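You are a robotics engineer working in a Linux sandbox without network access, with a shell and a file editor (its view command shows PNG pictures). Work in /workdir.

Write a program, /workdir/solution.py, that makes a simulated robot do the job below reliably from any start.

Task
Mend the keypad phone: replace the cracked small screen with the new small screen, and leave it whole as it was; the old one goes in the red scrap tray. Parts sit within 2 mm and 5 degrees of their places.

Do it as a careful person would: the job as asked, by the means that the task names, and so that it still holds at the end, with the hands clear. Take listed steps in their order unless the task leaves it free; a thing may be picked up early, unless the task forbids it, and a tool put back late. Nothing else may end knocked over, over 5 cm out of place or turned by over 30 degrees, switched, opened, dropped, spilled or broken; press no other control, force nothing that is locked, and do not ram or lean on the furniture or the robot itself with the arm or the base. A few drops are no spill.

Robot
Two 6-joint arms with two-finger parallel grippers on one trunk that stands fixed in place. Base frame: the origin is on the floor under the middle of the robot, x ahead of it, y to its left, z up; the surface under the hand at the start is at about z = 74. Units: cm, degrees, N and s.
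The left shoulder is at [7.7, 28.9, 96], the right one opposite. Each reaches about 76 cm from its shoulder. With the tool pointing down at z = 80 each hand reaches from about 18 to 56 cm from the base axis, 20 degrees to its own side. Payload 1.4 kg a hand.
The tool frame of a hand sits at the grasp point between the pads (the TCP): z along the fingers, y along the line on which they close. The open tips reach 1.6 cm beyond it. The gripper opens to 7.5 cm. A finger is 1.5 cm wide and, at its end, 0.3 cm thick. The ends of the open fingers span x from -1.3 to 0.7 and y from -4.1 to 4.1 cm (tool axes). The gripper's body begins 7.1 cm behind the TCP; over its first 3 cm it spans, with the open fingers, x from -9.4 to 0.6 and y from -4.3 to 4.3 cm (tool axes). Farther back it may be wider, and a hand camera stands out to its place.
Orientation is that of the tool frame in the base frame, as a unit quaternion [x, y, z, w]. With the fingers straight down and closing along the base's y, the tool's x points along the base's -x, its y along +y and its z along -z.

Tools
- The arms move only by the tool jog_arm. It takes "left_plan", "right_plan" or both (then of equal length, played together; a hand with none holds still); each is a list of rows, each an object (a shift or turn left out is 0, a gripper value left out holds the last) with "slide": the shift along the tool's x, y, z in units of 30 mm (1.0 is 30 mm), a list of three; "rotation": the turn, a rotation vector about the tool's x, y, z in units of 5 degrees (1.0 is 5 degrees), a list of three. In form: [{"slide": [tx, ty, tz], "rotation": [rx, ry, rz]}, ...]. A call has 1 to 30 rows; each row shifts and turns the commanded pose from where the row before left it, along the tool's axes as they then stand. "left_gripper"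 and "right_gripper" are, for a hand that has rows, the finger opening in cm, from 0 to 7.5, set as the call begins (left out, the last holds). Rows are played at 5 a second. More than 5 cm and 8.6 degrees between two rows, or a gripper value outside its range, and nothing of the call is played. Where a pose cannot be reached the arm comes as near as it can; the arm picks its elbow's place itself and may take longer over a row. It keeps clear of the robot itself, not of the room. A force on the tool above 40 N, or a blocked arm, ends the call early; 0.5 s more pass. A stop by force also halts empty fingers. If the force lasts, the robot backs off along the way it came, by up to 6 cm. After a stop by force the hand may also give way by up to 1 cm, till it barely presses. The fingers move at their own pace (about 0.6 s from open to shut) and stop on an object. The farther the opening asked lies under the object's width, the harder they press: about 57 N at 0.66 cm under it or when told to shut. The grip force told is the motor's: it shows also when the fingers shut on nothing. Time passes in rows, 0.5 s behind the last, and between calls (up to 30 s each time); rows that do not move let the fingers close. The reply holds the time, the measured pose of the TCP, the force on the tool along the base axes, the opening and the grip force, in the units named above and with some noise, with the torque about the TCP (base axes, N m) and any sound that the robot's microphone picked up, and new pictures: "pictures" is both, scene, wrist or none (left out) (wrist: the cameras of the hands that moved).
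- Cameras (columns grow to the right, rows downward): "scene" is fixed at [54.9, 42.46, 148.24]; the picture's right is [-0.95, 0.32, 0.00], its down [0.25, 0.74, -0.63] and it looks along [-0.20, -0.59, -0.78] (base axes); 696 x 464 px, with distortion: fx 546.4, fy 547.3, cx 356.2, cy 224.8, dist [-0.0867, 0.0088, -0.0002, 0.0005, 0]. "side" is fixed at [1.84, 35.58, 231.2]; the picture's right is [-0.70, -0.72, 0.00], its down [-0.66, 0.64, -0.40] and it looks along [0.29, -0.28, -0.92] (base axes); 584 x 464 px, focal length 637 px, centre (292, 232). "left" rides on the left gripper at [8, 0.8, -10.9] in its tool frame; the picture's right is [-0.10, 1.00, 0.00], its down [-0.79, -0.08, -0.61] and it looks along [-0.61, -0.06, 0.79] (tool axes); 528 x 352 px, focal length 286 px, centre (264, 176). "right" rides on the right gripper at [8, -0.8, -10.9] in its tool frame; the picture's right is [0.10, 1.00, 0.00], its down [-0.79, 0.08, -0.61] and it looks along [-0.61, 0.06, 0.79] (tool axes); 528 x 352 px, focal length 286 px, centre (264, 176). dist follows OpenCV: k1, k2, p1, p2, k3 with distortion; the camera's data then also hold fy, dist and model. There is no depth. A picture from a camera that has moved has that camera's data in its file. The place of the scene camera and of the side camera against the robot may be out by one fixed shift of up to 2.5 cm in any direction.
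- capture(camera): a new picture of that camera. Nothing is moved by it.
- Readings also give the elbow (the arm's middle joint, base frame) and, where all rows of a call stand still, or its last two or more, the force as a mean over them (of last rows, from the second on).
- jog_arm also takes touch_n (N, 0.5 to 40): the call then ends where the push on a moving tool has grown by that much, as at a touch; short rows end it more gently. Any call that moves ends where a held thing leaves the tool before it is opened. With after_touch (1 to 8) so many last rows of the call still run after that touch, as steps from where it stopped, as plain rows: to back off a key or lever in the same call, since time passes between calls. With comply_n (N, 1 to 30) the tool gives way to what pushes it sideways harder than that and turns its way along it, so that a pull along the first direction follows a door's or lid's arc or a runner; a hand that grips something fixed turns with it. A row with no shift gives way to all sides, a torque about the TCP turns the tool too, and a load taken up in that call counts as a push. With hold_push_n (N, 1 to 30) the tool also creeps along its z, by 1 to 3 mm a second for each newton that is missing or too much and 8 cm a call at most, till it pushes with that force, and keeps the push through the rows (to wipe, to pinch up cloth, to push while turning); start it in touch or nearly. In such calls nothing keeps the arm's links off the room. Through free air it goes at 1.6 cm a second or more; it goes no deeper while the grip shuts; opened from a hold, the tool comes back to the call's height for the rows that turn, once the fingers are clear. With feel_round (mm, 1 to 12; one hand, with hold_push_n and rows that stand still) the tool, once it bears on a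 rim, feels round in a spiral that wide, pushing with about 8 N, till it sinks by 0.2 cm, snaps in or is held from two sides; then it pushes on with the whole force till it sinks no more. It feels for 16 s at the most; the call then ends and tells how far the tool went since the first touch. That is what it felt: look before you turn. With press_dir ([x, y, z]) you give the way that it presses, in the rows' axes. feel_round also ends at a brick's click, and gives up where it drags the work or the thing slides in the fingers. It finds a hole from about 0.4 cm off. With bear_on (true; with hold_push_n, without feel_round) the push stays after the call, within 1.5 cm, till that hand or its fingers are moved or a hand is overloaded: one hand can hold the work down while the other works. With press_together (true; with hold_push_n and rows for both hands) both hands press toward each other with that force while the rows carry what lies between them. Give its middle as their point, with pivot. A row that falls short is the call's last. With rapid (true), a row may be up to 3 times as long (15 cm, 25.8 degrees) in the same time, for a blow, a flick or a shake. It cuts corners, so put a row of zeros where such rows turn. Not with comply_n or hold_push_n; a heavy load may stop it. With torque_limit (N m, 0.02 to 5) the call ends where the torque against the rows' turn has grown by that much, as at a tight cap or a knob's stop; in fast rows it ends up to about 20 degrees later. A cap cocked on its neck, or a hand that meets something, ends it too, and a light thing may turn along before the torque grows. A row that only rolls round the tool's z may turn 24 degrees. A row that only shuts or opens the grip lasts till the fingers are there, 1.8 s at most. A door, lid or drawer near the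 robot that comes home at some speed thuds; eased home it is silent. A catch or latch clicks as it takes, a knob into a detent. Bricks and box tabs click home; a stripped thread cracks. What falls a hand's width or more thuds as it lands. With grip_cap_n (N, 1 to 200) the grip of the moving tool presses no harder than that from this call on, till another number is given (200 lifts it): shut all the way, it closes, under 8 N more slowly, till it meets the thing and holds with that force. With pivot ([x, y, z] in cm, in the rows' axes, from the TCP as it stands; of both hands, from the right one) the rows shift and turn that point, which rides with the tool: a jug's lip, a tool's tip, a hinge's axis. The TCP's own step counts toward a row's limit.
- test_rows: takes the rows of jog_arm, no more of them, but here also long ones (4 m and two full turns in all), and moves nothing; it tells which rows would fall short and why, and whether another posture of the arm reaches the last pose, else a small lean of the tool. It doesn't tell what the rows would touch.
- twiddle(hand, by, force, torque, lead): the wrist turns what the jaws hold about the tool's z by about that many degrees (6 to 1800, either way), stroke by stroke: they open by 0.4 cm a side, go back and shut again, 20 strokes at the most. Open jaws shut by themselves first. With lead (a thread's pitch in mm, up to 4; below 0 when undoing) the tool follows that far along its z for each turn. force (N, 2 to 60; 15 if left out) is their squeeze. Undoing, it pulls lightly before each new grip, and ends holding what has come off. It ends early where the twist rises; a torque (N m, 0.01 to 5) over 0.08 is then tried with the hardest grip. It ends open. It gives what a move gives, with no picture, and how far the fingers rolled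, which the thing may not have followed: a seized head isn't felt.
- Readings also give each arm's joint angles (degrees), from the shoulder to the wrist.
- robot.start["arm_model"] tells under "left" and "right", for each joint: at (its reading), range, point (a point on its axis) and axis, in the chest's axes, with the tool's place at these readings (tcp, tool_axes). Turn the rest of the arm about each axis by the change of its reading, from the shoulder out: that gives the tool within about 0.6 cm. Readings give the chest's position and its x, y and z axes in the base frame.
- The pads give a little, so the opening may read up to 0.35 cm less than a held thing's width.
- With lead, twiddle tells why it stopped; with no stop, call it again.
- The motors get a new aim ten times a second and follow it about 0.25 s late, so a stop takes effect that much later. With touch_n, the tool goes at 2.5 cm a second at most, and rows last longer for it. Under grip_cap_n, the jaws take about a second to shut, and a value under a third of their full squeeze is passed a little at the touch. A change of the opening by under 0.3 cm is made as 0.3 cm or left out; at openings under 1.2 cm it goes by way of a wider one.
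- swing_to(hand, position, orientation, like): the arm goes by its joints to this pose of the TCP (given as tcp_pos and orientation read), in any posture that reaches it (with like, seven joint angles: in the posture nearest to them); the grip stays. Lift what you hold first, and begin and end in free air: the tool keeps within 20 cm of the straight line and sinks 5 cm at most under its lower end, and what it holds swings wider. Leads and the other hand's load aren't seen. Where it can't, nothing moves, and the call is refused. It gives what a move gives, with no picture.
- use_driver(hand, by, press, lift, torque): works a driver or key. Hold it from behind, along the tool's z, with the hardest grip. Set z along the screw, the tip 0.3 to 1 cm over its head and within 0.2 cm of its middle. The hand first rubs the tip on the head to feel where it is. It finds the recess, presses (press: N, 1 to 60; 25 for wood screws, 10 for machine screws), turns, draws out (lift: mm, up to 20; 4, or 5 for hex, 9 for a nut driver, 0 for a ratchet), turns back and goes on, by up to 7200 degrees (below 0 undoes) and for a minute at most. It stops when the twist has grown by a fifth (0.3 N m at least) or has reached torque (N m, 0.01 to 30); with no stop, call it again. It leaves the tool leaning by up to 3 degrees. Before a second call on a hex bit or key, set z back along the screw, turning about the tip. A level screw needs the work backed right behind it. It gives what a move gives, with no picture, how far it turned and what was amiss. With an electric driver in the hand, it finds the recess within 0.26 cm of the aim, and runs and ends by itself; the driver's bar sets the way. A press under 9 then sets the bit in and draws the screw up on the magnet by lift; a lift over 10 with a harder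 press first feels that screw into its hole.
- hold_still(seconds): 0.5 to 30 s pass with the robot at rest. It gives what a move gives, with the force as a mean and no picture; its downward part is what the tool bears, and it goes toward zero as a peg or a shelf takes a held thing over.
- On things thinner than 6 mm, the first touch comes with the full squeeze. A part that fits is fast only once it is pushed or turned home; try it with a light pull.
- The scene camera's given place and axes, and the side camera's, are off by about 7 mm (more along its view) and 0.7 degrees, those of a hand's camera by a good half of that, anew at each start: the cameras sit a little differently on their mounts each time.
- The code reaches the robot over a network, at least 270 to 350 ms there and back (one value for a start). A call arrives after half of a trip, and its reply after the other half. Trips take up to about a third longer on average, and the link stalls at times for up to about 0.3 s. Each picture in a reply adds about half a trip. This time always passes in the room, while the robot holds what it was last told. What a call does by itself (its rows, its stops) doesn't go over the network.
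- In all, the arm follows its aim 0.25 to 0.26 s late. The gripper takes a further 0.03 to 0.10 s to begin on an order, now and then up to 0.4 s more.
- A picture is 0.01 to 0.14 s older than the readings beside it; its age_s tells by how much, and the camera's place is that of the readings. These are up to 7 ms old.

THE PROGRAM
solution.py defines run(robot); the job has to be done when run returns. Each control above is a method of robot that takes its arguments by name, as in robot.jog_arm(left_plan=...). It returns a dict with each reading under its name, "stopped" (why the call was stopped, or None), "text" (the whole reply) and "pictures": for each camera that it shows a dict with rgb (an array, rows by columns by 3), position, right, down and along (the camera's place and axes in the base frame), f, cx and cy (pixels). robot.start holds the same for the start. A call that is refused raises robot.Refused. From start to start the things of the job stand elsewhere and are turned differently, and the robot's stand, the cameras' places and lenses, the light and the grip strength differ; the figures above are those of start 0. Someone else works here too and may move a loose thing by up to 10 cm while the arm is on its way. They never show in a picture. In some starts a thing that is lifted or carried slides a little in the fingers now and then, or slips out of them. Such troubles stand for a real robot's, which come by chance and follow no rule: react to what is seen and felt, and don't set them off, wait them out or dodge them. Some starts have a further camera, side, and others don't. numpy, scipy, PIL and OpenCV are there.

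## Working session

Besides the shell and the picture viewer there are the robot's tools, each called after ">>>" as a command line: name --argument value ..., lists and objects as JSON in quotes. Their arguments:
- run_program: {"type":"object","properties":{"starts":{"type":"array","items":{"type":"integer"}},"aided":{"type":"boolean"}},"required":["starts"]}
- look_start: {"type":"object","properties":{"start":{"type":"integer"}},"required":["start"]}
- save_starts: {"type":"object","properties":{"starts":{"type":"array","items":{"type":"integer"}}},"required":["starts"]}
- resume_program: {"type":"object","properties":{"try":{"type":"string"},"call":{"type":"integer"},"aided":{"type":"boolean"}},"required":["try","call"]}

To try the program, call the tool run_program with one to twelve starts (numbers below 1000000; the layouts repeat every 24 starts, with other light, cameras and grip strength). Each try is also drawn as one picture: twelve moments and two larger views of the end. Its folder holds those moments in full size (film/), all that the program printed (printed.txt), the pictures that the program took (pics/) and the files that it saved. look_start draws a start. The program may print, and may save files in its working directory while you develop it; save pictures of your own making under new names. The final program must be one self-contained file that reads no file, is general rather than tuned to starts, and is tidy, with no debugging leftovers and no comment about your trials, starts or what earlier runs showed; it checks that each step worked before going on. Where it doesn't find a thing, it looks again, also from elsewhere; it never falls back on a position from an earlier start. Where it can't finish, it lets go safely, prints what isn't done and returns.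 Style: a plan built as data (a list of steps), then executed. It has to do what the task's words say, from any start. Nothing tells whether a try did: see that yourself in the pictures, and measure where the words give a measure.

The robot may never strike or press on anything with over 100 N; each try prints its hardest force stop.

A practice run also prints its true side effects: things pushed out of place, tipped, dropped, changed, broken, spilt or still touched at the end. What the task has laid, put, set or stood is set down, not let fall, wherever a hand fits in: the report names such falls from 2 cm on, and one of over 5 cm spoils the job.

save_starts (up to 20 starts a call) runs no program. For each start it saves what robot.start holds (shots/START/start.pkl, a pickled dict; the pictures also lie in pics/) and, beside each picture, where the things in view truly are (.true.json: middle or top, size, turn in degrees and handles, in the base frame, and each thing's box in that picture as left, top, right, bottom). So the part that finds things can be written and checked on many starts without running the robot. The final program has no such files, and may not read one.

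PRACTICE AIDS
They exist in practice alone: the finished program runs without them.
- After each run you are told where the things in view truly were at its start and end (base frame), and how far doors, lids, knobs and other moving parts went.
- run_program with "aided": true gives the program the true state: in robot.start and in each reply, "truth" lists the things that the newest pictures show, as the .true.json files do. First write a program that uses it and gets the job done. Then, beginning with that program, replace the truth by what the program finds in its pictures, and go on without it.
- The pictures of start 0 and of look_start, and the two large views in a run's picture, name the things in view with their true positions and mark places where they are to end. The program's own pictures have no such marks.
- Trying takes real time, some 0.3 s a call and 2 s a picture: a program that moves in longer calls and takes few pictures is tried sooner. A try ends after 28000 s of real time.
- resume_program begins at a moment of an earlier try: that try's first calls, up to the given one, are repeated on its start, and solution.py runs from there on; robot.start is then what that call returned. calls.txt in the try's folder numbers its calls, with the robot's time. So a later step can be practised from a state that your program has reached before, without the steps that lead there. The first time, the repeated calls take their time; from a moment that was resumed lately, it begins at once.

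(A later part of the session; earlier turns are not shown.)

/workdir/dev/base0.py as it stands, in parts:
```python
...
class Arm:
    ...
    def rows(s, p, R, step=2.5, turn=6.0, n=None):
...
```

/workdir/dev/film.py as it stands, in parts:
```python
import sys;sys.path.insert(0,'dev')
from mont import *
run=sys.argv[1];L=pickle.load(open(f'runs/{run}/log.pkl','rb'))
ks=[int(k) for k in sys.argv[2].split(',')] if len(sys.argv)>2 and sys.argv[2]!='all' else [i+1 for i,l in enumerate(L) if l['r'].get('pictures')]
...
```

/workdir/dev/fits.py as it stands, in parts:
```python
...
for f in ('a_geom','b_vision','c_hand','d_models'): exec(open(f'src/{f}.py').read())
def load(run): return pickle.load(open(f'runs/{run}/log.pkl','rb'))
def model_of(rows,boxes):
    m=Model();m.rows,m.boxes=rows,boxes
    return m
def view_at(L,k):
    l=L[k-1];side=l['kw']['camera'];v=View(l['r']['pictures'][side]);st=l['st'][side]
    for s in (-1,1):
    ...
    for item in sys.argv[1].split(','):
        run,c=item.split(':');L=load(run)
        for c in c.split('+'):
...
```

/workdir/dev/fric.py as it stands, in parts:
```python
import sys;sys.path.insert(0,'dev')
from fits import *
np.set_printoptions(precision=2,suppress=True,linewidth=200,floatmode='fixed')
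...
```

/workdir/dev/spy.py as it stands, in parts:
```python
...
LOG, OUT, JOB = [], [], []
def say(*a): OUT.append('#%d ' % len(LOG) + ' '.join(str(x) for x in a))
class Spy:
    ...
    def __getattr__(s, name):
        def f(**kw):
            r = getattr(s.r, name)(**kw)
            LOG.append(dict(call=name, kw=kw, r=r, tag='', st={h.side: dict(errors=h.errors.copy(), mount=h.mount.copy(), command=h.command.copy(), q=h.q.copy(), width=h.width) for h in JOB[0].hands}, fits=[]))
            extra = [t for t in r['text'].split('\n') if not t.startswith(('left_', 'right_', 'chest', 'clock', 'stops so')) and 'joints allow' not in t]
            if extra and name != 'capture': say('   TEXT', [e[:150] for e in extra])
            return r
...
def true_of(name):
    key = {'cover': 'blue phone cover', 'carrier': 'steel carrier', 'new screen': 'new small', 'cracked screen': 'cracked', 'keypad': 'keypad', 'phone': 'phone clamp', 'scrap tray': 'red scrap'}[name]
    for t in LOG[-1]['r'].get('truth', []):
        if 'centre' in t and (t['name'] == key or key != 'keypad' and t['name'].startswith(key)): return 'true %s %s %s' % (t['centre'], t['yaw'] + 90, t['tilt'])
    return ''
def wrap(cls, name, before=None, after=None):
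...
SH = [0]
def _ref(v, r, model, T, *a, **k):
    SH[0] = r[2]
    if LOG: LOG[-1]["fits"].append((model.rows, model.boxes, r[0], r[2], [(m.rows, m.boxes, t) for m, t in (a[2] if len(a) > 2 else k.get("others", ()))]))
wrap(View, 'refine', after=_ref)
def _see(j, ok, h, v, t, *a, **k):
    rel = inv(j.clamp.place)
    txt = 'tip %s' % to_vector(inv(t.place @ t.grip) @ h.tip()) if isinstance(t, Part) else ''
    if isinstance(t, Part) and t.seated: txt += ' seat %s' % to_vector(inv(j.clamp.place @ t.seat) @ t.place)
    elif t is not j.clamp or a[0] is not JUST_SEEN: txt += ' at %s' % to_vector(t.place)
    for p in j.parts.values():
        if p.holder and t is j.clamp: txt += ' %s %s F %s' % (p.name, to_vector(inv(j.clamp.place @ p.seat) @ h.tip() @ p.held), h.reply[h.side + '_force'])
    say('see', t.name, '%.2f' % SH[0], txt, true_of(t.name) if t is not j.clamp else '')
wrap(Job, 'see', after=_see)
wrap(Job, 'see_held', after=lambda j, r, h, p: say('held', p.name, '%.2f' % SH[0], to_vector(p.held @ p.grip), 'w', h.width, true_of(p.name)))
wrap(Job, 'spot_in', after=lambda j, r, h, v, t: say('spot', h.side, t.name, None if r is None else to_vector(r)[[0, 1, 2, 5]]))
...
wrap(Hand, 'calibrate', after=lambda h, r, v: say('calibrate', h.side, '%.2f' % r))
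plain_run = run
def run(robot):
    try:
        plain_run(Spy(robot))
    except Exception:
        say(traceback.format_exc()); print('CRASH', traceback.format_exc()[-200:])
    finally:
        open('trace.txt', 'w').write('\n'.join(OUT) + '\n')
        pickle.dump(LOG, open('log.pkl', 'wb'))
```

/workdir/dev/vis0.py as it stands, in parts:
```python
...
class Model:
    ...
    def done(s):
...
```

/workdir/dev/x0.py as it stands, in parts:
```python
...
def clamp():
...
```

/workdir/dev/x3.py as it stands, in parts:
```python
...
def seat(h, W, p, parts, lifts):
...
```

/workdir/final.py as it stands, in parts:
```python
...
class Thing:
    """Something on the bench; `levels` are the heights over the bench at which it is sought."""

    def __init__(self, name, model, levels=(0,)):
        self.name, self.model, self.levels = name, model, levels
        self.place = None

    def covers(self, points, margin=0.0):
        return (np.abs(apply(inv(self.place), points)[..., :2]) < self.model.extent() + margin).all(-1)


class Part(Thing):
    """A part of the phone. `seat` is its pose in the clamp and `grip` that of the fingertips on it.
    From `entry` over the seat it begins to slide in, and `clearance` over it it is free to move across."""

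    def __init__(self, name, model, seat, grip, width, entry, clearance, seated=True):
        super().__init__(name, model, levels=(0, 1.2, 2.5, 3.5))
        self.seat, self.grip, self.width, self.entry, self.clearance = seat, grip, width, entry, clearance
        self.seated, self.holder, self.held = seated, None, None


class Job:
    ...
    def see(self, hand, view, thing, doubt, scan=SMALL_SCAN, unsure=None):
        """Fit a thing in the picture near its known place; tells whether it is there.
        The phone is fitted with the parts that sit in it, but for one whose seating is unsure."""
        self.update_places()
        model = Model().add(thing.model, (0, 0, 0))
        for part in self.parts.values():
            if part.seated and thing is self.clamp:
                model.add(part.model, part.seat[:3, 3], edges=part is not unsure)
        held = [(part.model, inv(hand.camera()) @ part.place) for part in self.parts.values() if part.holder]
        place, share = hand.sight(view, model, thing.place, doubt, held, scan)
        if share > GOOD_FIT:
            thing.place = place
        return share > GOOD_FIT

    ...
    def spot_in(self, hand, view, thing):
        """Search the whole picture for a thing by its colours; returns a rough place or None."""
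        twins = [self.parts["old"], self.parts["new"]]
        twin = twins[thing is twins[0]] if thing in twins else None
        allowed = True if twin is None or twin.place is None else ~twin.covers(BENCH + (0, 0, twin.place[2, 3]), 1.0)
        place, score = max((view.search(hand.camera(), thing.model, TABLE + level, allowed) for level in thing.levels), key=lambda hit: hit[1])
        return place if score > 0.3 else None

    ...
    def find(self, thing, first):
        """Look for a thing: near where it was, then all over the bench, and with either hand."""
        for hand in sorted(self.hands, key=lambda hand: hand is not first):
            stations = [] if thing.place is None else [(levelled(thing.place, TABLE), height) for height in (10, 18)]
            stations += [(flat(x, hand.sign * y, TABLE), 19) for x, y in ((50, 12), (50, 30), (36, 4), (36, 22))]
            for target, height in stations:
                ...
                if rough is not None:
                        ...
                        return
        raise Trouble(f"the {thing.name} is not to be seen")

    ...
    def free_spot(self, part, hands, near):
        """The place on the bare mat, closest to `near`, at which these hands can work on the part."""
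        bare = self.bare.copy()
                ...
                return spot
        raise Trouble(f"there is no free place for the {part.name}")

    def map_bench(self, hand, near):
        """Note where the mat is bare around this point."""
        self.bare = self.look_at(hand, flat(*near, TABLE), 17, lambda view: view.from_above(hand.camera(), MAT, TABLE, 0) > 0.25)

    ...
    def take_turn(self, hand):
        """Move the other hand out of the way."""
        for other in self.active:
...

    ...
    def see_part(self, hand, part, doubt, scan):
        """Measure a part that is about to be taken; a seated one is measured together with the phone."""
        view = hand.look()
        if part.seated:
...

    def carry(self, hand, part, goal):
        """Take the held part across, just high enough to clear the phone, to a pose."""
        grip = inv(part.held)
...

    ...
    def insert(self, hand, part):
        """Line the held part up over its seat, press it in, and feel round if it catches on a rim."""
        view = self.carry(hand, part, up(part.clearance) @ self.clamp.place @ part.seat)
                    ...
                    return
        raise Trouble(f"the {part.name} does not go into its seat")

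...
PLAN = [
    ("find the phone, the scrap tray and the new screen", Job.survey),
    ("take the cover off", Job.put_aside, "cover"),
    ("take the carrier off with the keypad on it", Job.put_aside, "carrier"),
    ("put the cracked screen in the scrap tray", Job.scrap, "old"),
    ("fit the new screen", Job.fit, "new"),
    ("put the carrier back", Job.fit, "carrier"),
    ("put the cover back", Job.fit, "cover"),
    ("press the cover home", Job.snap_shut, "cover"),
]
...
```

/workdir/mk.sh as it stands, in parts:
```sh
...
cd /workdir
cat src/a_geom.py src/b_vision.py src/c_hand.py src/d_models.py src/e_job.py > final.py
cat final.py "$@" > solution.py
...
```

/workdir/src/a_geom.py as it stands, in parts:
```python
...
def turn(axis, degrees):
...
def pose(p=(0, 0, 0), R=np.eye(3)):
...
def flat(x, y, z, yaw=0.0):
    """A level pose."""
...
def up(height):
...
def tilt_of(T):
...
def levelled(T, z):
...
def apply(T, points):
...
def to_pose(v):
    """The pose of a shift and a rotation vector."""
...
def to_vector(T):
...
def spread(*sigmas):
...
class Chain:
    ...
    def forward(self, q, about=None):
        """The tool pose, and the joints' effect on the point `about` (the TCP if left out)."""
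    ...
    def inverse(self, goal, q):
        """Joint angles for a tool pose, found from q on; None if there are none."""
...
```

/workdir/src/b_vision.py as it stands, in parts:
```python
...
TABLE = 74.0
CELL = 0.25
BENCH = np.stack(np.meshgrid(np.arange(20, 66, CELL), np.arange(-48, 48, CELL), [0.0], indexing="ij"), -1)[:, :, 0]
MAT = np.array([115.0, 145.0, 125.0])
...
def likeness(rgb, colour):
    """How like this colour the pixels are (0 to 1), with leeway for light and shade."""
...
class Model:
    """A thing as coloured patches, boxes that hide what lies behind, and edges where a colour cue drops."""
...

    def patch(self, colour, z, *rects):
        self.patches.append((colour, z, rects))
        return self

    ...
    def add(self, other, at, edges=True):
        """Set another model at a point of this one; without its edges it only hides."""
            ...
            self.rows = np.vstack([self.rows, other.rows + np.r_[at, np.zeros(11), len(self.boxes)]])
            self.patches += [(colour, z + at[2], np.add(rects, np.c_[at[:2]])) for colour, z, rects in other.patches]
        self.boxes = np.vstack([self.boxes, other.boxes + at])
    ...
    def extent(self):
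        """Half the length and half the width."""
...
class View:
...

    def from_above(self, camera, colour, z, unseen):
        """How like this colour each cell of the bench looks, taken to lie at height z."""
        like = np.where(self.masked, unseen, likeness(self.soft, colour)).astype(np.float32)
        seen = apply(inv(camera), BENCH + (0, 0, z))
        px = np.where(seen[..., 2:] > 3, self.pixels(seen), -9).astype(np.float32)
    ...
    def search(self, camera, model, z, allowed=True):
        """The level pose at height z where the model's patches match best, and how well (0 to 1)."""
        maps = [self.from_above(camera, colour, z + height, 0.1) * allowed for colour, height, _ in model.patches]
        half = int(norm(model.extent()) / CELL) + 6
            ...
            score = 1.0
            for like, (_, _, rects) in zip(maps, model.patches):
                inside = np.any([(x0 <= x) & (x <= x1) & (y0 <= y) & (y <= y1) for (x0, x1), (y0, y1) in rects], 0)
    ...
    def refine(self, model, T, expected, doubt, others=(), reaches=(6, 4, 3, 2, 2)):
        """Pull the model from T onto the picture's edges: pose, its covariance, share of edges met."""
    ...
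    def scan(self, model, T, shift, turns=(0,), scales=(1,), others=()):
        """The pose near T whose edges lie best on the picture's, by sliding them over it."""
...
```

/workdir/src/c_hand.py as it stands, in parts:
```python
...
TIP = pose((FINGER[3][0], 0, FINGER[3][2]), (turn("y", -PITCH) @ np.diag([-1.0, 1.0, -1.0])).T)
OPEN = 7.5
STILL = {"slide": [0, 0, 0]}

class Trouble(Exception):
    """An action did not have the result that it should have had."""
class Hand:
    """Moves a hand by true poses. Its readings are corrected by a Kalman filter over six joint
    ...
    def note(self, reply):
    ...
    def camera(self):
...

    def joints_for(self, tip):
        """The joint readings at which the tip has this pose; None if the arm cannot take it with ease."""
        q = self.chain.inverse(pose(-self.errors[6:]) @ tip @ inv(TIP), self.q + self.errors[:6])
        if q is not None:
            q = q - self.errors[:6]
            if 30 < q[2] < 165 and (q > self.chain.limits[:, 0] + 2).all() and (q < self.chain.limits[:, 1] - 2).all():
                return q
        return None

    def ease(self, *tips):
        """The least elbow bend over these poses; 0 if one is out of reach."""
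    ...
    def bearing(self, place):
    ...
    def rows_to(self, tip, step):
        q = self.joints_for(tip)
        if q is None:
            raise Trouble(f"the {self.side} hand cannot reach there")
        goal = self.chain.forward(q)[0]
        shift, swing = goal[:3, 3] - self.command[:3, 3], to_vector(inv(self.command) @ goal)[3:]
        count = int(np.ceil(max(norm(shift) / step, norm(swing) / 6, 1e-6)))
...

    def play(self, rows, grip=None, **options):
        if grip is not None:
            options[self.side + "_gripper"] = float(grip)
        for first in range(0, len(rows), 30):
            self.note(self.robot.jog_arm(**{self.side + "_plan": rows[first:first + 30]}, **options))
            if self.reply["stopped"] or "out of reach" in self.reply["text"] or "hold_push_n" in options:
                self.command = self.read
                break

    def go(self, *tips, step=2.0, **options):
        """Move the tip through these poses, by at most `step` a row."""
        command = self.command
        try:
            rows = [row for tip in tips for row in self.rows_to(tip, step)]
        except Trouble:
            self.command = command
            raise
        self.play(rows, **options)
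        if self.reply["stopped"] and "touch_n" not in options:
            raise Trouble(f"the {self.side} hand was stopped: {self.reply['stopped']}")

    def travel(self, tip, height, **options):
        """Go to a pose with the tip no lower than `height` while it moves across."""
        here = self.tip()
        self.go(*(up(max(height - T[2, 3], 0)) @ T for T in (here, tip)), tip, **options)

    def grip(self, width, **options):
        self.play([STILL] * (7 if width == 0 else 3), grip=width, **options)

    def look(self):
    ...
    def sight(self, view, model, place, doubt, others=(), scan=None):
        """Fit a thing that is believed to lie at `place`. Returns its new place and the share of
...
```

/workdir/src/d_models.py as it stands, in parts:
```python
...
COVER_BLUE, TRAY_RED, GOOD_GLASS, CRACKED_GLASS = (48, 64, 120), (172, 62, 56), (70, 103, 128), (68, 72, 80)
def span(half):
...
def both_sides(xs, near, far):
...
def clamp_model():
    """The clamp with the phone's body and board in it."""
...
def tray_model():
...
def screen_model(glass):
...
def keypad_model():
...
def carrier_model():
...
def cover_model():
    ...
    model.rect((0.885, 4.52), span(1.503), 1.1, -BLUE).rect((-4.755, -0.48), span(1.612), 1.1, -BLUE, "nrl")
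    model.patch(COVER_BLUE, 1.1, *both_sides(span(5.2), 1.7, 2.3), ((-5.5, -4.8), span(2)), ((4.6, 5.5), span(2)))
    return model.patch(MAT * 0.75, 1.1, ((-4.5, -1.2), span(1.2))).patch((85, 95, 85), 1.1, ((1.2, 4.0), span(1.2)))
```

>>> run_program --starts '[0,2]'

```text
start 0: the program ran to its end; ended at 236 s after 131 calls; force stops 0; side effects: none; picture: runs/013_start0/film.png
truly, at the start (base frame, cm): new small screen middle [45.9, 14.4, 75.3], turned -119.0 degrees; steel carrier middle [51.0, -6.0, 76.9], turned -90.0 degrees; keypad middle [48.4, -6.0, 77.4], turned -90.0 degrees; keypad phone body middle [51.0, -6.0, 76.3], turned -90.0 degrees; blue phone cover middle [51.0, -6.0, 77.0], turned -90.0 degrees; cracked small screen middle [53.6, -6.0, 76.8], turned -90.0 degrees; red scrap tray top [51.7, -27.1, 74.4], turned -114.0 degrees; blue parts tray middle [45.9, 14.4, 74.5], turned -119.0 degrees; red scrap tray middle [51.7, -27.1, 74.5], turned -114.0 degrees; phone clamp middle [51.0, -6.0, 75.2], turned -90.0 degrees
truly, at the end (base frame, cm): new small screen middle [45.9, 14.4, 75.3], turned -119.0 degrees; steel carrier middle [51.0, -6.0, 76.9], turned -90.0 degrees; keypad middle [48.4, -6.0, 77.4], turned -90.0 degrees; keypad phone body middle [51.0, -6.0, 76.3], turned -90.0 degrees; blue phone cover middle [51.0, -6.0, 77.0], turned -90.0 degrees; cracked small screen middle [53.6, -6.0, 76.8], turned -90.0 degrees; red scrap tray top [51.7, -27.1, 74.4], turned -114.0 degrees; phone clamp middle [51.0, -6.0, 75.2], turned -90.0 degrees; keypad phone leaflet middle [75.8, -4.4, 87.3], turned -93.0 degrees; red scrap tray middle [51.7, -27.1, 74.5], turned -114.0 degrees; blue parts tray middle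 [45.9, 14.4, 74.5], turned -119.0 degrees

start 2: the program ran to its end; ended at 232 s after 131 calls; force stops 0; side effects: none; picture: runs/013_start2/film.png
truly, at the start (base frame, cm): new small screen middle [48.9, 16.2, 75.3], turned -94.0 degrees; steel carrier middle [51.0, -6.0, 76.9], turned -90.0 degrees; keypad middle [48.4, -6.0, 77.4], turned -90.0 degrees; keypad phone body middle [51.0, -6.0, 76.3], turned -90.0 degrees; blue phone cover middle [51.0, -6.0, 77.0], turned -90.0 degrees; cracked small screen middle [53.6, -6.0, 76.8], turned -90.0 degrees; red scrap tray top [50.2, -19.7, 74.4], turned -78.0 degrees; red scrap tray middle [50.2, -19.7, 74.5], turned -78.0 degrees; blue parts tray middle [48.9, 16.2, 74.5], turned -94.0 degrees; phone clamp middle [51.0, -6.0, 75.2], turned -90.0 degrees
truly, at the end (base frame, cm): new small screen middle [48.9, 16.2, 75.3], turned -94.0 degrees; steel carrier middle [51.0, -6.0, 76.9], turned -90.0 degrees; keypad middle [48.4, -6.0, 77.4], turned -90.0 degrees; keypad phone body middle [51.0, -6.0, 76.3], turned -90.0 degrees; blue phone cover middle [51.0, -6.0, 77.0], turned -90.0 degrees; cracked small screen middle [53.6, -6.0, 76.8], turned -90.0 degrees; red scrap tray top [50.2, -19.7, 74.4], turned -78.0 degrees; phone clamp middle [51.0, -6.0, 75.2], turned -90.0 degrees; red scrap tray middle [50.2, -19.7, 74.5], turned -78.0 degrees; keypad phone leaflet middle [77.4, 1.7, 87.3], turned -92.0 degrees; blue parts tray middle [48.9, 16.2, 74.5], turned -94.0 degrees
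```

```bash
cd /workdir && cat runs/013_start0/out.txt runs/013_start2/out.txt
```

```text
capture (-1.1 -0.3 -0.6) (-1.4 -0.5 -1.0) (-1.4 -0.4 -1.0) (-1.4 -0.4 -1.0) (-1.4 -0.4 -1.0) (-1.4 -0.4 -1.0) (-1.4 -0.4 -1.0) (-1.4 -0.4 -1.0) (-1.4 -0.4 -1.0)
still1 (-1.1 -0.3 -0.7) (-1.2 -0.2 -0.7) (-1.2 -0.2 -0.7) (-1.2 -0.2 -0.7) (-1.2 -0.2 -0.7) (-1.2 -0.2 -0.7) (-1.2 -0.2 -0.7) (-1.2 -0.2 -0.7)
hold (-1.2 -0.2 -0.7) (-1.2 -0.2 -0.8) (-1.2 -0.2 -0.8) (-1.2 -0.2 -0.8) (-1.2 -0.1 -0.8) (-1.2 -0.1 -0.8) (-1.2 -0.1 -0.8) (-1.2 -0.1 -0.8)
still6 (-1.2 -0.1 -0.8) (-1.2 -0.1 -0.8) (-1.2 -0.1 -0.8) (-1.2 -0.1 -0.8) (-1.2 -0.1 -0.8) (-1.2 -0.1 -0.8) (-1.2 -0.1 -0.8) (-1.2 -0.1 -0.8)
small 1 0 (-1.3  0.0 -1.3) ( 0.5 -0.8  1.0) ( 0.2 -0.8  1.3) (-1.4 -1.6 -1.2) (-1.5 -0.8 -0.9) ( 0.3 -0.3  0.2) ( 0.1  0.3 -0.1) (-0.7 -0.3 -1.4)
small 1 5 (-1.0 -1.1 -1.8) (-1.8 -1.1 -1.8) (-1.7 -1.3 -1.4) ( 0.7 -0.7  0.7) (-0.8 -1.3 -0.9) ( 0.9  0.6  1.0) ( 0.1 -0.5 -0.3) (-1.2 -1.0 -2.8)
small 6 0 ( 0.6 -0.2  0.9) (-0.7 -1.1 -1.1) (-1.3 -1.8 -1.2) (-0.1  0.2  0.9) (-0.6  0.2 -0.3) (-0.3 -0.1  1.3) (-0.1  0.0  2.3) (-2.0 -0.7 -0.7)
small 6 6 (-0.9 -0.4  0.6) (-1.9 -1.8 -0.8) (-0.2 -1.1  1.9) (-1.0 -0.2  0.1) ( 0.9  0.2  1.5) (-0.7  0.4  0.1) ( 1.6 -0.2  0.9) (-0.7 -1.4 -0.5)
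descend 0.40 0 (-0.6 -0.8 -0.4) (-1.0 -1.3 -0.2) ( 0.2 -0.4  2.2) ( 0.2 -1.3 -0.1) (-0.3 -2.4  0.1) ( 0.1 -1.0  3.0) ( 0.5 -1.2  3.3) ( 0.4 -1.0  1.7)
descend 0.15 0 ( 0.1 -1.2  0.7) (-1.2 -0.9 -0.6) ( 0.5 -1.5 -0.1) ( 0.1 -1.6 -0.8) ( 1.1 -1.5  0.6) (-0.2 -1.2  0.8) ( 1.0 -0.8  1.2) ( 0.4 -0.5 -0.9)
descend 0.15 5 ( 0.3 -0.9 -1.4) ( 1.2 -1.4  0.2) (-0.4 -2.2  0.1) ( 0.9 -0.8  1.1) ( 0.9 -1.0 -0.2) ( 0.4 -2.6 -1.6) ( 0.7 -1.6  0.8) (-0.2 -2.2 -0.8)
descend 0.07 0 ( 0.7 -1.0  0.3) ( 1.1 -2.5 -0.6) ( 0.7 -2.0  0.1) ( 0.5 -2.4  0.9) ( 1.1 -1.7 -0.3) ( 2.1 -1.2  1.0) ( 0.8 -1.6 -1.2) ( 2.5 -1.4 -0.8)
capture (-0.7 -0.3 -1.0) (-0.5  0.1 -0.4) (-0.5  0.1 -0.3) (-0.5  0.1 -0.3) (-0.5  0.1 -0.3) (-0.5  0.1 -0.3) (-0.5  0.1 -0.3) (-0.4  0.2 -0.3) (-0.4  0.2 -0.2)
still1 (-0.4 -0.2 -0.4) (-0.4 -0.1 -0.4) (-0.4 -0.1 -0.4) (-0.4 -0.1 -0.4) (-0.4 -0.1 -0.4) (-0.4 -0.1 -0.4) (-0.3 -0.1 -0.4) (-0.3 -0.1 -0.4)
hold (-0.3 -0.1 -0.3) (-0.3 -0.1 -0.3) (-0.3 -0.1 -0.3) (-0.3  0.0 -0.3) (-0.3  0.0 -0.3) (-0.3  0.0 -0.3) (-0.3  0.0 -0.3) (-0.3  0.0 -0.3)
still6 (-0.3  0.0 -0.3) (-0.3  0.0 -0.3) (-0.3  0.0 -0.3) (-0.3  0.0 -0.3) (-0.3  0.0 -0.3) (-0.3  0.0 -0.3) (-0.3  0.0 -0.3) (-0.3  0.0 -0.3)
small 1 0 (-0.4  0.1 -0.8) (-0.4  0.4 -0.5) ( 0.3  0.0  0.0) (-1.2 -0.2 -2.1) (-1.2 -0.4 -1.4) ( 0.1  0.4  0.5) ( 0.3 -0.4  0.4) (-0.2  0.4  0.3)
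small 1 5 ( 0.1 -0.2  1.1) (-1.0 -0.6 -1.8) (-0.9 -0.8 -1.4) (-0.1 -0.5  0.5) (-1.0 -0.6 -1.9) (-0.2  0.1  0.3) (-0.0 -0.4  1.0) (-0.5 -0.8 -1.6)
small 6 0 (-1.1 -0.8  0.7) (-1.1 -1.2 -1.6) (-1.0 -0.2 -0.8) (-0.8  0.7  0.6) (-0.6  0.1 -1.6) (-0.7 -0.5  0.2) (-0.7 -0.5  0.7) (-0.9 -0.8  0.1)
small 6 6 ( 0.6 -0.3  1.3) (-0.4 -0.8 -0.7) ( 0.1 -0.6  1.3) (-0.4  0.1  0.3) (-0.1 -0.6 -0.6) ( 0.5  0.1  1.2) (-0.2 -1.3 -0.3) ( 0.3 -0.7 -0.4)
descend 0.40 0 (-0.5 -1.0  0.4) (-0.8 -1.9 -0.7) ( 0.3 -0.8  1.4) (-0.9 -1.5 -1.1) (-0.3 -1.0 -0.9) (-0.1 -0.7  2.3) (-0.6 -1.2 -0.1) (-0.3 -1.5  1.2)
descend 0.15 0 (-0.2 -1.0  1.5) (-0.3 -1.3 -0.9) (-1.0 -0.9 -1.5) (-0.7 -1.6 -1.2) ( 0.6 -1.3  1.1) ( 0.2 -1.6  0.7) (-0.3 -1.5 -0.8) ( 0.0 -1.6  0.6)
descend 0.15 5 ( 0.9 -1.4  0.6) ( 0.8 -1.5  0.0) ( 0.0 -1.5 -0.5) ( 0.8 -1.8  0.4) ( 1.0 -1.2  1.0) (-0.1 -1.4 -1.1) ( 0.0 -1.2 -0.2) ( 1.0 -1.8 -0.2)
descend 0.07 0 ( 0.8 -1.6  0.1) ( 0.3 -2.1  0.3) ( 0.3 -2.4 -0.2) ( 0.0 -2.7 -1.8) ( 0.8 -2.5 -1.4) ( 1.3 -1.8  0.2) ( 1.6 -1.6  0.6) ( 1.5 -1.7 -1.0)
```

```bash
cd /workdir && python - <<'EOF'
p='src/b_vision.py';s=open(p).read()
s=s.replace('''    def patch(self, colour, z, *rects):
        self.patches.append((colour, z, rects))
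''','''    def patch(self, colour, z, *rects, absent=False):
        self.patches.append((colour, absent, z, rects))
''')
s=s.replace('''[(colour, z + at[2], np.add(rects, np.c_[at[:2]])) for colour, z, rects in other.patches]''','''[(*look, z + at[2], np.add(rects, np.c_[at[:2]])) for *look, z, rects in other.patches]''')
s=s.replace('''    def from_above(self, camera, colour, z, unseen):
        """How like this colour each cell of the bench looks, taken to lie at height z."""
        like = np.where(self.masked, unseen, likeness(self.soft, colour)).astype(np.float32)
''','''    def from_above(self, camera, colour, z, unseen, absent=False):
        """How like (or unlike) this colour each cell of the bench looks, taken to lie at height z."""
        like = np.where(self.masked, unseen, np.abs(absent - likeness(self.soft, colour))).astype(np.float32)
''')
s=s.replace('''z + height, 0.1) * allowed for colour, height, _ in model.patches]''','''z + height, 0.1, absent) * allowed for colour, absent, height, _ in model.patches]''')
s=s.replace("for like, (_, _, rects) in zip","for like, (*_, rects) in zip")
open(p,'w').write(s)

p='src/d_models.py';s=open(p).read()
old=s[s.index('    model.patch(COVER_BLUE'):]
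new='''    for frame in both_sides(span(5.2), 1.7, 2.3), (((-5.5, -4.8), span(2)), ((-0.4, 0.8), span(2)), ((4.6, 5.5), span(2))):
        model.patch(COVER_BLUE, 1.1, *frame)
    for gap in [((-4.5, -1.2), span(1.2))], [((1.2, 4.0), span(1.2))], both_sides(span(5), 3.0, 3.6):
        model.patch(COVER_BLUE, 1.1, *gap, absent=True)
    return model
'''
s=s.replace(old,new);open(p,'w').write(s)

p='src/c_hand.py';s=open(p).read()
old=s[s.index('    def joints_for'):s.index('    def ease')]
new='''    def joints_for(self, tip):
        """The joint readings at which the tip has this pose; None if the arm cannot take it with ease."""
        tool = pose(-self.errors[6:]) @ tip @ inv(TIP)
        q = self.chain.inverse(tool, self.q + self.errors[:6])
        if q is None or (apply(tool, CAMERA_BACK)[::2] < BODY_CORNER).all():
            return None
        q = q - self.errors[:6]
        return q if 30 < q[2] < 165 and (q > self.chain.limits[:, 0] + 2).all() and (q < self.chain.limits[:, 1] - 2).all() else None

'''
s=s.replace(old,new)
s=s.replace('''OPEN = 7.5
''','''CAMERA_BACK = np.array([12.0, 0, -11.0])  # in the tool's frame
BODY_CORNER = 17.0, 86.0  # x and z of the robot's own front, which the camera has to clear
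OPEN = 7.5
''')
old=s[s.index('    def play'):s.index('    def travel')]
new='''    def play(self, rows, grip=None, **options):
        """Play rows; tells why they ended early, if they did."""
        if grip is not None:
            options[self.side + "_gripper"] = float(grip)
        for first in range(0, len(rows), 30):
            try:
                self.note(self.robot.jog_arm(**{self.side + "_plan": rows[first:first + 30]}, **options))
                ended = self.reply["stopped"] or "out of reach" in self.reply["text"] and "out of reach"
            except self.robot.Refused as refusal:
                ended = str(refusal)
            if ended or "hold_push_n" in options:
                self.command = self.read
            if ended:
                return ended
        return None

    def go(self, *tips, step=2.0, pressing=False, **options):
        """Move the tip through these poses, by at most `step` a row. In free air, the arm's
        falling short of its command is learnt and made up for in the next move."""
        if not self.ease(*tips):
            raise Trouble(f"the {self.side} hand cannot reach there")
        ended = self.play([row for tip in tips for row in self.rows_to(tip, step)], **options)
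        short = to_vector(inv(self.command) @ self.read)
        if not pressing:
            self.command = self.command @ to_pose(short * (0.4 if norm(short[:3]) < 0.5 else 1.0))
        if ended and not ("touch_n" in options and "as was asked" in ended):
            raise Trouble(f"the {self.side} hand was stopped: {ended}")

'''
s=s.replace(old,new)
s=s.replace('''        q = self.joints_for(tip)
        if q is None:
            raise Trouble(f"the {self.side} hand cannot reach there")
        goal = self.chain.forward(q)[0]
''','''        goal = self.chain.forward(self.joints_for(tip))[0]
''')
open(p,'w').write(s)
EOF
cat > src/e_job.py <<'EOF'


# ---------------------------------------------------------------- the job

GOOD_FIT = 0.55
JUST_SEEN = spread(0.03, 0.03, 0.01, 0.03, 0.03, 0.1)
NEAR_SEAT = spread(0.2, 0.2, 0.2, 2, 2, 2)
LEFT_THERE = spread(1, 1, 0.03, 0.05, 0.05, 3)
ANYWHERE = spread(2, 2, 1, 8, 8, 8)
SMALL_SCAN = 8, (0,), (1,)
WIDE_SCAN = 36, (-8, -4, 0, 4, 8), (0.88, 0.94, 1, 1.06, 1.12)
FREE_HEIGHT = TABLE + 7
TRIES = 6


class Thing:
    """Something on the bench; `levels` are the heights over the bench at which it is sought."""

    def __init__(self, name, model, levels=(0,)):
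        self.name, self.model, self.levels = name, model, levels
        self.place, self.lost = None, False

    def covers(self, points, margin=0.0):
        return (np.abs(apply(inv(self.place), points)[..., :2]) < self.model.extent() + margin).all(-1)

    def missing(self):
        """Mark the thing as one to look for, and return the trouble to raise."""
        self.lost = True
        return Trouble(f"the {self.name} is not where it was")


class Part(Thing):
    """A part of the phone. `seat` is its pose in the clamp and `grip` that of the fingertips on it.
    From `entry` over the seat it begins to slide in, and `clearance` over it it is free to move across."""

    def __init__(self, name, model, seat, grip, width, entry, clearance, seated=True):
        super().__init__(name, model, levels=(0, 1.2, 2.5, 3.5))
        self.seat, self.grip, self.width, self.entry, self.clearance = seat, grip, width, entry, clearance
        self.seated, self.holder, self.held = seated, None, None


class Job:
    def __init__(self, robot):
        self.hands = [Hand(robot, side) for side in ("left", "right")]
        self.worker, self.active = self.hands[0], list(self.hands)
        self.bare = np.zeros(BENCH.shape[:2], bool)
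        self.clamp, self.tray = Thing("phone", clamp_model()), Thing("scrap tray", tray_model())
        screen = dict(seat=flat(2.6, 0, 2.5), grip=flat(-0.4, 0, 0.22), width=3.1, entry=0.15, clearance=1.0)
        carrier = carrier_model().add(keypad_model(), (-2.6, 0, 0.6))
        self.parts = {
            "old": Part("cracked screen", screen_model(CRACKED_GLASS), **screen),
            "new": Part("new screen", screen_model(GOOD_GLASS), **screen, seated=False),
            "carrier": Part("carrier", carrier, up(2.5), flat(-0.8, 0, 0.32), 4.0, 0.25, 1.3),
            "cover": Part("cover", cover_model(), up(2.45), flat(-0.4, 0, 0.4), 4.7, 0.4, 1.8),
        }
        self.things = self.clamp, self.tray, *self.parts.values()

    # ---- seeing

    def update_places(self):
        for part in self.parts.values():
            if part.holder:
                part.place = part.holder.tip() @ part.held
            elif part.seated and self.clamp.place is not None:
                part.place = self.clamp.place @ part.seat

    def seat_error(self, part):
        return to_vector(inv(self.clamp.place @ part.seat) @ part.place)

    def fits(self, hand, view, thing, doubt, scan=SMALL_SCAN, unsure=None):
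        """Fit a thing in the picture near its known place; tells whether it is there.
        The phone is fitted with the parts that sit in it, but for one whose seating is unsure."""
        self.update_places()
        model = Model().add(thing.model, (0, 0, 0))
        for part in self.parts.values():
            if part.seated and thing is self.clamp:
                model.add(part.model, part.seat[:3, 3], edges=part is not unsure)
        held = [(part.model, inv(hand.camera()) @ part.place) for part in self.parts.values() if part.holder]
        place, share = hand.sight(view, model, thing.place, doubt, held, scan)
        if share > GOOD_FIT:
            self.update_places()
            thing.place = place
        return share > GOOD_FIT

    def see(self, hand, view, thing, *args, **options):
        if not self.fits(hand, view, thing, *args, **options):
            raise thing.missing()

    def see_held(self, hand, part):
        """Measure how the part sits in the fingers, where it may have slid. Returns the picture,
        or None if the part cannot be made out in it."""
        if hand.width < part.width - 1:
            raise Trouble(f"the {part.name} has left the fingers")
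        view = hand.look()
        expected = inv(hand.mount) @ TIP @ part.held
        fits = [view.refine(part.model, expected, expected, spread(0.06, 0.04, 0.06, 0.2, 0.6, 0.2), reaches=(4, 3, 2, 2))]
        if fits[0][2] < 0.7:
            guesses = (view.scan(part.model, expected @ pose(R=turn("y", pitch)), 24) for pitch in (0, -6, 6, -14, 14))
            fits += [view.refine(part.model, guess, expected, spread(0.5, 0.1, 0.5, 3, 8, 3)) for guess in guesses]
        T, _, share = max(fits, key=lambda fit: fit[2] + 0.1 * (fit is fits[0]))
        if share < GOOD_FIT:
            return None
        part.held = inv(TIP) @ hand.mount @ T
        return view

    def spot_in(self, hand, view, thing):
        """Search the whole picture for a thing by its colours; returns a rough place or None."""
        twins = [self.parts["old"], self.parts["new"]]
        twin = twins[thing is twins[0]] if thing in twins else None
        allowed = True if twin is None or twin.place is None else ~twin.covers(BENCH + (0, 0, twin.place[2, 3]), 1.0)
        place, score = max((view.search(hand.camera(), thing.model, TABLE + level, allowed) for level in thing.levels), key=lambda hit: hit[1])
        return place if score > 0.3 else None

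    def identify(self, hand, view, thing):
        """Confirm a thing by its edges where its colours show, and measure how it lies."""
        before, thing.place = thing.place, self.spot_in(hand, view, thing)
        loose = isinstance(thing, Part)
        found = thing.place is not None and self.fits(hand, view, thing, ANYWHERE if loose else 4 * LEFT_THERE, WIDE_SCAN)
        if found and loose and tilt_of(thing.place) < 3:
            thing.place = levelled(thing.place, thing.place[2, 3])
            found = self.fits(hand, view, thing, LEFT_THERE + spread(0, 0, 0.5, 0, 0, 0))
        if not found:
            thing.place = before
        return found

    def find(self, thing, first):
        """Look for a thing: near where it was, then all over the bench, and with either hand."""
        for hand in sorted(self.hands, key=lambda hand: hand is not first):
            stations = [] if thing.place is None else [(levelled(thing.place, TABLE), height) for height in (12, 18)]
            stations += [(flat(x, hand.sign * y, TABLE), 19) for x, y in ((50, 12), (50, 30), (36, 4), (36, 22))]
            for target, height in stations:
                view = self.look_at(hand, target, height)
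                rough = view and self.spot_in(hand, view, thing)
                view = rough is not None and self.look_at(hand, rough, 3 + 1.1 * thing.model.extent()[0])
                if view and self.identify(hand, view, thing):
                    thing.lost = False
                    return
        raise Trouble(f"the {thing.name} is not to be seen")

    def look_at(self, hand, target, height):
        viewpoint = hand.viewpoint(target, max(height, FREE_HEIGHT - target[2, 3]))
        if viewpoint is None:
            return None
        self.take_turn(hand)
        hand.travel(viewpoint, FREE_HEIGHT, grip=OPEN, step=3)
        return hand.look()

    def map_bench(self, hand, near):
        """Note where the mat is bare around this point."""
        if view := self.look_at(hand, flat(*near, TABLE), 17):
            like = view.from_above(hand.camera(), MAT, TABLE, np.nan)
            self.bare = np.where(np.isnan(like), self.bare, like > 0.25)

    def free_spot(self, part, hands, near):
        """The place on the bare mat, closest to `near`, at which these hands can work on the part."""
        bare = self.bare.copy()
        for thing in self.things:
            if thing is not part and thing.place is not None:
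                bare &= ~thing.covers(BENCH + (0, 0, TABLE), 0.5)
        size = 2 * ((part.model.extent() + (1.0, 2.0)) / CELL).astype(int) + 1
        spots = BENCH[cv2.blur(np.float32(bare), tuple(size[::-1]), borderType=cv2.BORDER_CONSTANT) > 0.99][::7]
        for x, y, _ in spots[np.argsort(norm(spots[:, :2] - near, axis=1))][:300]:
            if all(hand.ease(flat(x - 1, y, TABLE) @ part.grip, flat(x + 1, y, TABLE) @ part.grip) > 50 for hand in hands):
                return flat(x, y, TABLE)
        raise Trouble(f"there is no free place for the {part.name}")

    # ---- handling

    def take_turn(self, hand):
        """Move the other hand out of the way."""
        for other in self.active:
            if other is not hand:
                other.travel(flat(28, other.sign * 28, TABLE + 20), FREE_HEIGHT, step=3)
        self.active = [hand]

    def see_part(self, hand, part, doubt, scan):
        """Measure a part that is about to be taken; a seated one is measured together with the phone."""
        view = hand.look()
        if part.seated:
            self.see(hand, view, self.clamp, doubt, scan)
            self.update_places()
        else:
            self.see(hand, view, part, doubt, scan)

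    def pick(self, hand, part, grip):
        """Close the fingers on the part's sides, just over the phone's rim if it sits in it, and lift it."""
        self.take_turn(hand)
        opening = part.width + 1.1
        hand.travel(up(3.5) @ part.place @ grip, FREE_HEIGHT, grip=opening, step=3)
        self.see_part(hand, part, LEFT_THERE, WIDE_SCAN)
        hand.go(up(1.2) @ part.place @ grip, step=0.6)
        self.see_part(hand, part, JUST_SEEN, SMALL_SCAN)
        for _ in range(12):
            hand.go(part.place @ grip, step=0.4)
            self.see_part(hand, part, JUST_SEEN, SMALL_SCAN)
            if (np.abs(inv(part.place @ grip) @ hand.tip())[:3, 3] < (0.4, 0.2, 0.08)).all():
                hand.grip(0, grip_cap_n=30)
                if abs(hand.width - part.width) < 0.15:
                    break
                hand.grip(opening)
                grip = up(0.04 if hand.width > part.width else -0.04) @ grip
        else:
            raise Trouble(f"the fingers get no hold of the {part.name}")
        part.holder, part.held, part.seated = hand, inv(hand.tip()) @ part.place, False
        hand.go(up(part.clearance) @ hand.tip(), step=0.4)
        self.see_held(hand, part)

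    def carry(self, hand, part, goal):
        """Take the held part across, just high enough to clear the phone, to a pose."""
        tip = goal @ inv(part.held)
        hand.travel(tip, TABLE + part.seat[2, 3] + part.clearance + (tip - goal)[2, 3])
        return self.see_held(hand, part)

    def let_go(self, hand, part, gap):
        part.place, part.holder = hand.tip() @ part.held, None
        hand.grip(part.width + gap)
        hand.go(up(1.0) @ hand.tip(), up(3.5) @ hand.tip(), step=0.8)

    def set_down(self, hand, part, spot):
        """Lower the held part till it touches, let go, and see where it has come to lie."""
        if not hand.ease(spot @ inv(part.held), up(3) @ spot @ inv(part.held)):
            part.held = inv(part.grip)
        self.carry(hand, part, up(1.5) @ spot)
        hand.go(up(-0.9) @ spot @ inv(part.held), step=0.2, pressing=True, touch_n=4)
        self.see_held(hand, part)
        self.update_places()
        if part.place[2, 3] > spot[2, 3] + 0.6:
            self.bare &= ~part.covers(BENCH + (0, 0, TABLE))
            raise Trouble(f"something is in the way of the {part.name}")
        self.let_go(hand, part, 1.2)
        part.place = levelled(part.place, spot[2, 3])
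        self.see(hand, hand.look(), part, LEFT_THERE + spread(0, 0, 0.1, 0, 0, 0), WIDE_SCAN)

    def fetch(self, hand, part):
        """Get a part into this hand. If it lies out of easy reach, it is first moved to the middle
        of the bench, with the other hand or with a steeper or flatter grip."""
        self.update_places()
        if hand.ease(part.place @ part.grip) < 40:
            ways = [(helper, part.grip @ pose(R=turn("y", lean))) for lean in (0, 20, -15) for helper in self.hands]
            helper, grip = next((way for way in ways if way[0].ease(part.place @ way[1]) > 40), (None, None))
            if helper is None:
                part.lost = True
                raise Trouble(f"neither hand reaches the {part.name}")
            near = (36, 0) if helper is not hand else (36, hand.sign * 12)
            self.map_bench(helper, near)
            spot = self.free_spot(part, [hand, helper], near)
            self.pick(helper, part, grip)
            self.set_down(helper, part, spot)
        self.pick(hand, part, part.grip)

    def insert(self, hand, part):
        """Line the held part up over its seat, press it in, and feel round if it catches on a rim."""

        def measure(view, *args):
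            if view is None:
                raise Trouble(f"the {part.name} has turned in the fingers")
            self.see(hand, view, self.clamp, *args)
            return self.seat_error(part)

        def move(*offsets, **options):
            hand.go(*(self.clamp.place @ part.seat @ offset @ inv(part.held) for offset in offsets), **options)
            return measure(self.see_held(hand, part), JUST_SEEN)

        measure(self.carry(hand, part, up(part.clearance) @ self.clamp.place @ part.seat), LEFT_THERE, WIDE_SCAN)
        spiral = [flat(0, 0, -0.4, 45 * k) @ flat(0.1 + 0.012 * k, 0, 0, -45 * k) for k in range(24)]
        for _ in range(3):
            move(up(part.clearance), step=0.4)
            for _ in range(8):
                miss = move(up(part.entry + 0.25), step=0.3)
                if norm(miss[:2]) < 0.07 and abs(miss[5]) < 0.7:
                    break
            for offsets, step in ([up(-0.5)], 0.12), (spiral + [up(-0.5)], 0.5):
                if move(*offsets, step=step, pressing=True)[2] < part.entry / 2:
                    move(up(-0.1), step=0.2, pressing=True)
                    return
        raise Trouble(f"the {part.name} does not go into its seat")

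    def check_seat(self, hand, part, height):
        """See that the part sits in its place, no more than `height` too high."""
        view = hand.look()
        self.see(hand, view, self.clamp, JUST_SEEN, unsure=part)
        self.update_places()
        part.seated = False
        self.see(hand, view, part, NEAR_SEAT)
        miss = self.seat_error(part)
        part.seated = bool(norm(miss[:2]) < 0.15 and miss[2] < part.entry * 0.6 and norm(miss[3:]) < 2.5)
        if not part.seated or miss[2] > height:
            raise Trouble(f"the {part.name} does not sit right")

    def regroup(self):
        """After a trouble: empty the hands, and look for what has been lost sight of."""
        self.update_places()
        for part in self.parts.values():
            if hand := part.holder:
                hand.play([STILL] * 4)
                if hand.width < part.width - 1:
                    part.holder, part.lost = None, True
                else:
                    self.set_down(hand, part, self.free_spot(part, [hand], (36, hand.sign * 8)))
        for thing in self.things:
            if thing.lost:
                self.find(thing, self.active[0])

    def retire(self):
        """Put down what is still held, and take both hands clear."""
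        for part in self.parts.values():
            if hand := part.holder:
                hand.play(hand.rows_to(up(-4) @ hand.tip(), 0.2) if hand.ease(up(-4) @ hand.tip()) else [], touch_n=4)
                hand.grip(part.width + 1.2)
        with suppress(Trouble):
            self.take_turn(None)

    # ---- the steps of the plan; each does what is still to be done of it

    def survey(self):
        left, right = self.hands
        for thing, hand in (self.clamp, right), (self.tray, right), (self.parts["new"], left):
            if thing.place is None:
                self.find(thing, hand)
        self.worker = max(self.hands, key=lambda hand: hand.ease(self.clamp.place @ self.parts["new"].seat))
        self.find(self.clamp, self.worker)

    def put_aside(self, name):
        part, near = self.parts[name], (36, self.worker.sign * 14)
        if part.seated or self.clamp.covers(part.place[:3, 3], 3.0):
            self.map_bench(self.worker, near)
            spot = self.free_spot(part, [self.worker], near)
            self.fetch(self.worker, part)
            self.set_down(self.worker, part, spot)

    def scrap(self, name):
        part, tray = self.parts[name], self.tray
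        hand = max(self.hands, key=lambda hand: hand.ease(flat(*tray.place[:3, 3], hand.bearing(tray.place))))
        yaw = np.clip(hand.bearing(tray.place), -45, 45)
        if part.seated or not tray.covers(part.place[:3, 3], -3.0):
            self.fetch(hand, part)
            self.carry(hand, part, flat(*tray.place[:2, 3], TABLE + 3.5, yaw))
            self.see(hand, hand.look(), tray, LEFT_THERE, WIDE_SCAN)
            self.set_down(hand, part, flat(*tray.place[:2, 3], TABLE + 0.4, yaw))
        if not tray.covers(part.place[:3, 3], -3.0):
            raise Trouble(f"the {part.name} is not in the {tray.name}")

    def fit(self, name):
        part, hand = self.parts[name], self.worker
        if not part.seated:
            self.fetch(hand, part)
            self.insert(hand, part)
            self.let_go(hand, part, 0.5)
            part.seated = True
            self.check_seat(hand, part, part.entry)

    def snap_shut(self, name):
        part, hand = self.parts[name], self.worker
        self.fit(name)
        bridge = part.seat @ flat(0.15, 0, 1.1)
        self.take_turn(hand)
        hand.travel(up(2.5) @ self.clamp.place @ bridge, FREE_HEIGHT, grip=0)
        hand.grip(0)
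        self.see(hand, hand.look(), self.clamp, LEFT_THERE, WIDE_SCAN, unsure=part)
        for lift in 0.8, 0.3:
            hand.go(up(lift) @ self.clamp.place @ bridge, step=0.4)
            self.see(hand, hand.look(), self.clamp, JUST_SEEN, unsure=part)
        for push in 10, 15, 20, 25, 30:
            hand.play([STILL] * 5, hold_push_n=push, press_dir=list(hand.tool()[:3, :3].T @ (0, 0, -1.0)))
            self.fits(hand, hand.look(), part, NEAR_SEAT)
            if "click" in hand.reply["text"]:
                break
        hand.go(up(2.5) @ self.clamp.place @ bridge, step=0.6)
        hand.grip(OPEN)
        self.check_seat(hand, part, 0.06)


PLAN = [
    ("find the phone, the scrap tray and the new screen", Job.survey),
    ("take the cover off", Job.put_aside, "cover"),
    ("take the carrier off with the keypad on it", Job.put_aside, "carrier"),
    ("put the cracked screen in the scrap tray", Job.scrap, "old"),
    ("fit the new screen", Job.fit, "new"),
    ("put the carrier and the keypad back", Job.fit, "carrier"),
    ("put the cover back", Job.fit, "cover"),
    ("press the cover home", Job.snap_shut, "cover"),
]


def attempt(job, title, step, *arguments):
    """Do one step of the plan, regrouping after each trouble; tells whether it got done."""
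    for _ in range(TRIES):
        try:
            job.regroup()
            step(job, *arguments)
            return True
        except Trouble as trouble:
            print(f"{title}: {trouble}")
    return False


def run(robot):
    job, steps = Job(robot), list(PLAN)
    while steps and attempt(job, *steps[0]):
        steps.pop(0)
    job.retire()
    print("Not done: " + "; ".join(title for title, *_ in steps) if steps else "The phone is mended.")
EOF
sed -i '1i from contextlib import suppress\n' src/a_geom.py
python - <<'EOF'
p='/workdir/dev/spy.py';s=open(p).read()
s=s.replace("wrap(Job, 'see', after=_see)","wrap(Job, 'fits', after=_see)")
s=s.replace("if isinstance(t, Part) and t.seated:","if isinstance(t, Part) and (t.seated or a[0] is NEAR_SEAT):")
s=s.replace("    rel = inv(j.clamp.place)\n","")
s=s.replace("""        if p.holder and t is j.clamp:""","""        if p.seated and t is j.clamp and abs(h.width - p.width - 1.1) < .2: txt += ' tip/%s %s' % (p.name, to_vector(inv(j.clamp.place @ p.seat @ p.grip) @ h.tip())[:3])
        if p.holder and t is j.clamp:""")
s=s.replace("say('held', p.name, '%.2f' % SH[0],","say('held', p.name, '%.2f' % SH[0], 'NONE' if r is None else '',")
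s=s.replace("plain_run = run","""wrap(Hand, 'grip', after=lambda h, r, w, **k: w == 0 and say('grip', h.width, h.reply[h.side + '_grasp_force']))
wrap(Trouble, '__init__', before=lambda t, m: say('!!TROUBLE', m))
plain_run = run""")
s=s.replace("if extra and name != 'capture': say('   TEXT', [e[:150] for e in extra])","if extra and name != 'capture': say('   TEXT', [e[:90] for e in extra], r.get(('left' if 'left_plan' in kw else 'right') + '_force'))")
s=s.replace("pickle.dump(LOG, open('log.pkl', 'wb'))","""for l in LOG:
            for p in l['r'].get('pictures', {}).values(): p['rgb'] = cv2.imencode('.png', p['rgb'])[1]
        pickle.dump(LOG, open('log.pkl', 'wb'))""")
s=s.replace('LOG[-1]["fits"].append((model.rows,','LOG[-1]["fits"].append((model.rows.astype(np.float32),').replace('[(m.rows, m.boxes, t) for','[(m.rows[:0], m.boxes, t) for')
open(p,'w').write(s)
p='/workdir/dev/fits.py';s=open(p).read()
s=s.replace("def load(run): return pickle.load(open(f'runs/{run}/log.pkl','rb'))","""def load(run):
    L=pickle.load(open(f'runs/{run}/log.pkl','rb'))
    for l in L:
        for p in l['r'].get('pictures',{}).values():
            if p['rgb'].ndim<3: p['rgb']=cv2.imdecode(p['rgb'],1)
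    return L""").replace("m.rows,m.boxes=rows,boxes","m.rows,m.boxes=rows.astype(float),boxes")
open(p,'w').write(s)
p='/workdir/dev/film.py';s=open(p).read()
s=s.replace("from mont import *","from fits import *").replace("L=pickle.load(open(f'runs/{run}/log.pkl','rb'))","L=load(run)")
open(p,'w').write(s)
EOF
./mk.sh dev/spy.py; df -h /workdir | tail -1; du -sh runs/011_start0
```

```text
/dev/vda        252G  2.1G   80G   3% /
68M	runs/011_start0
```

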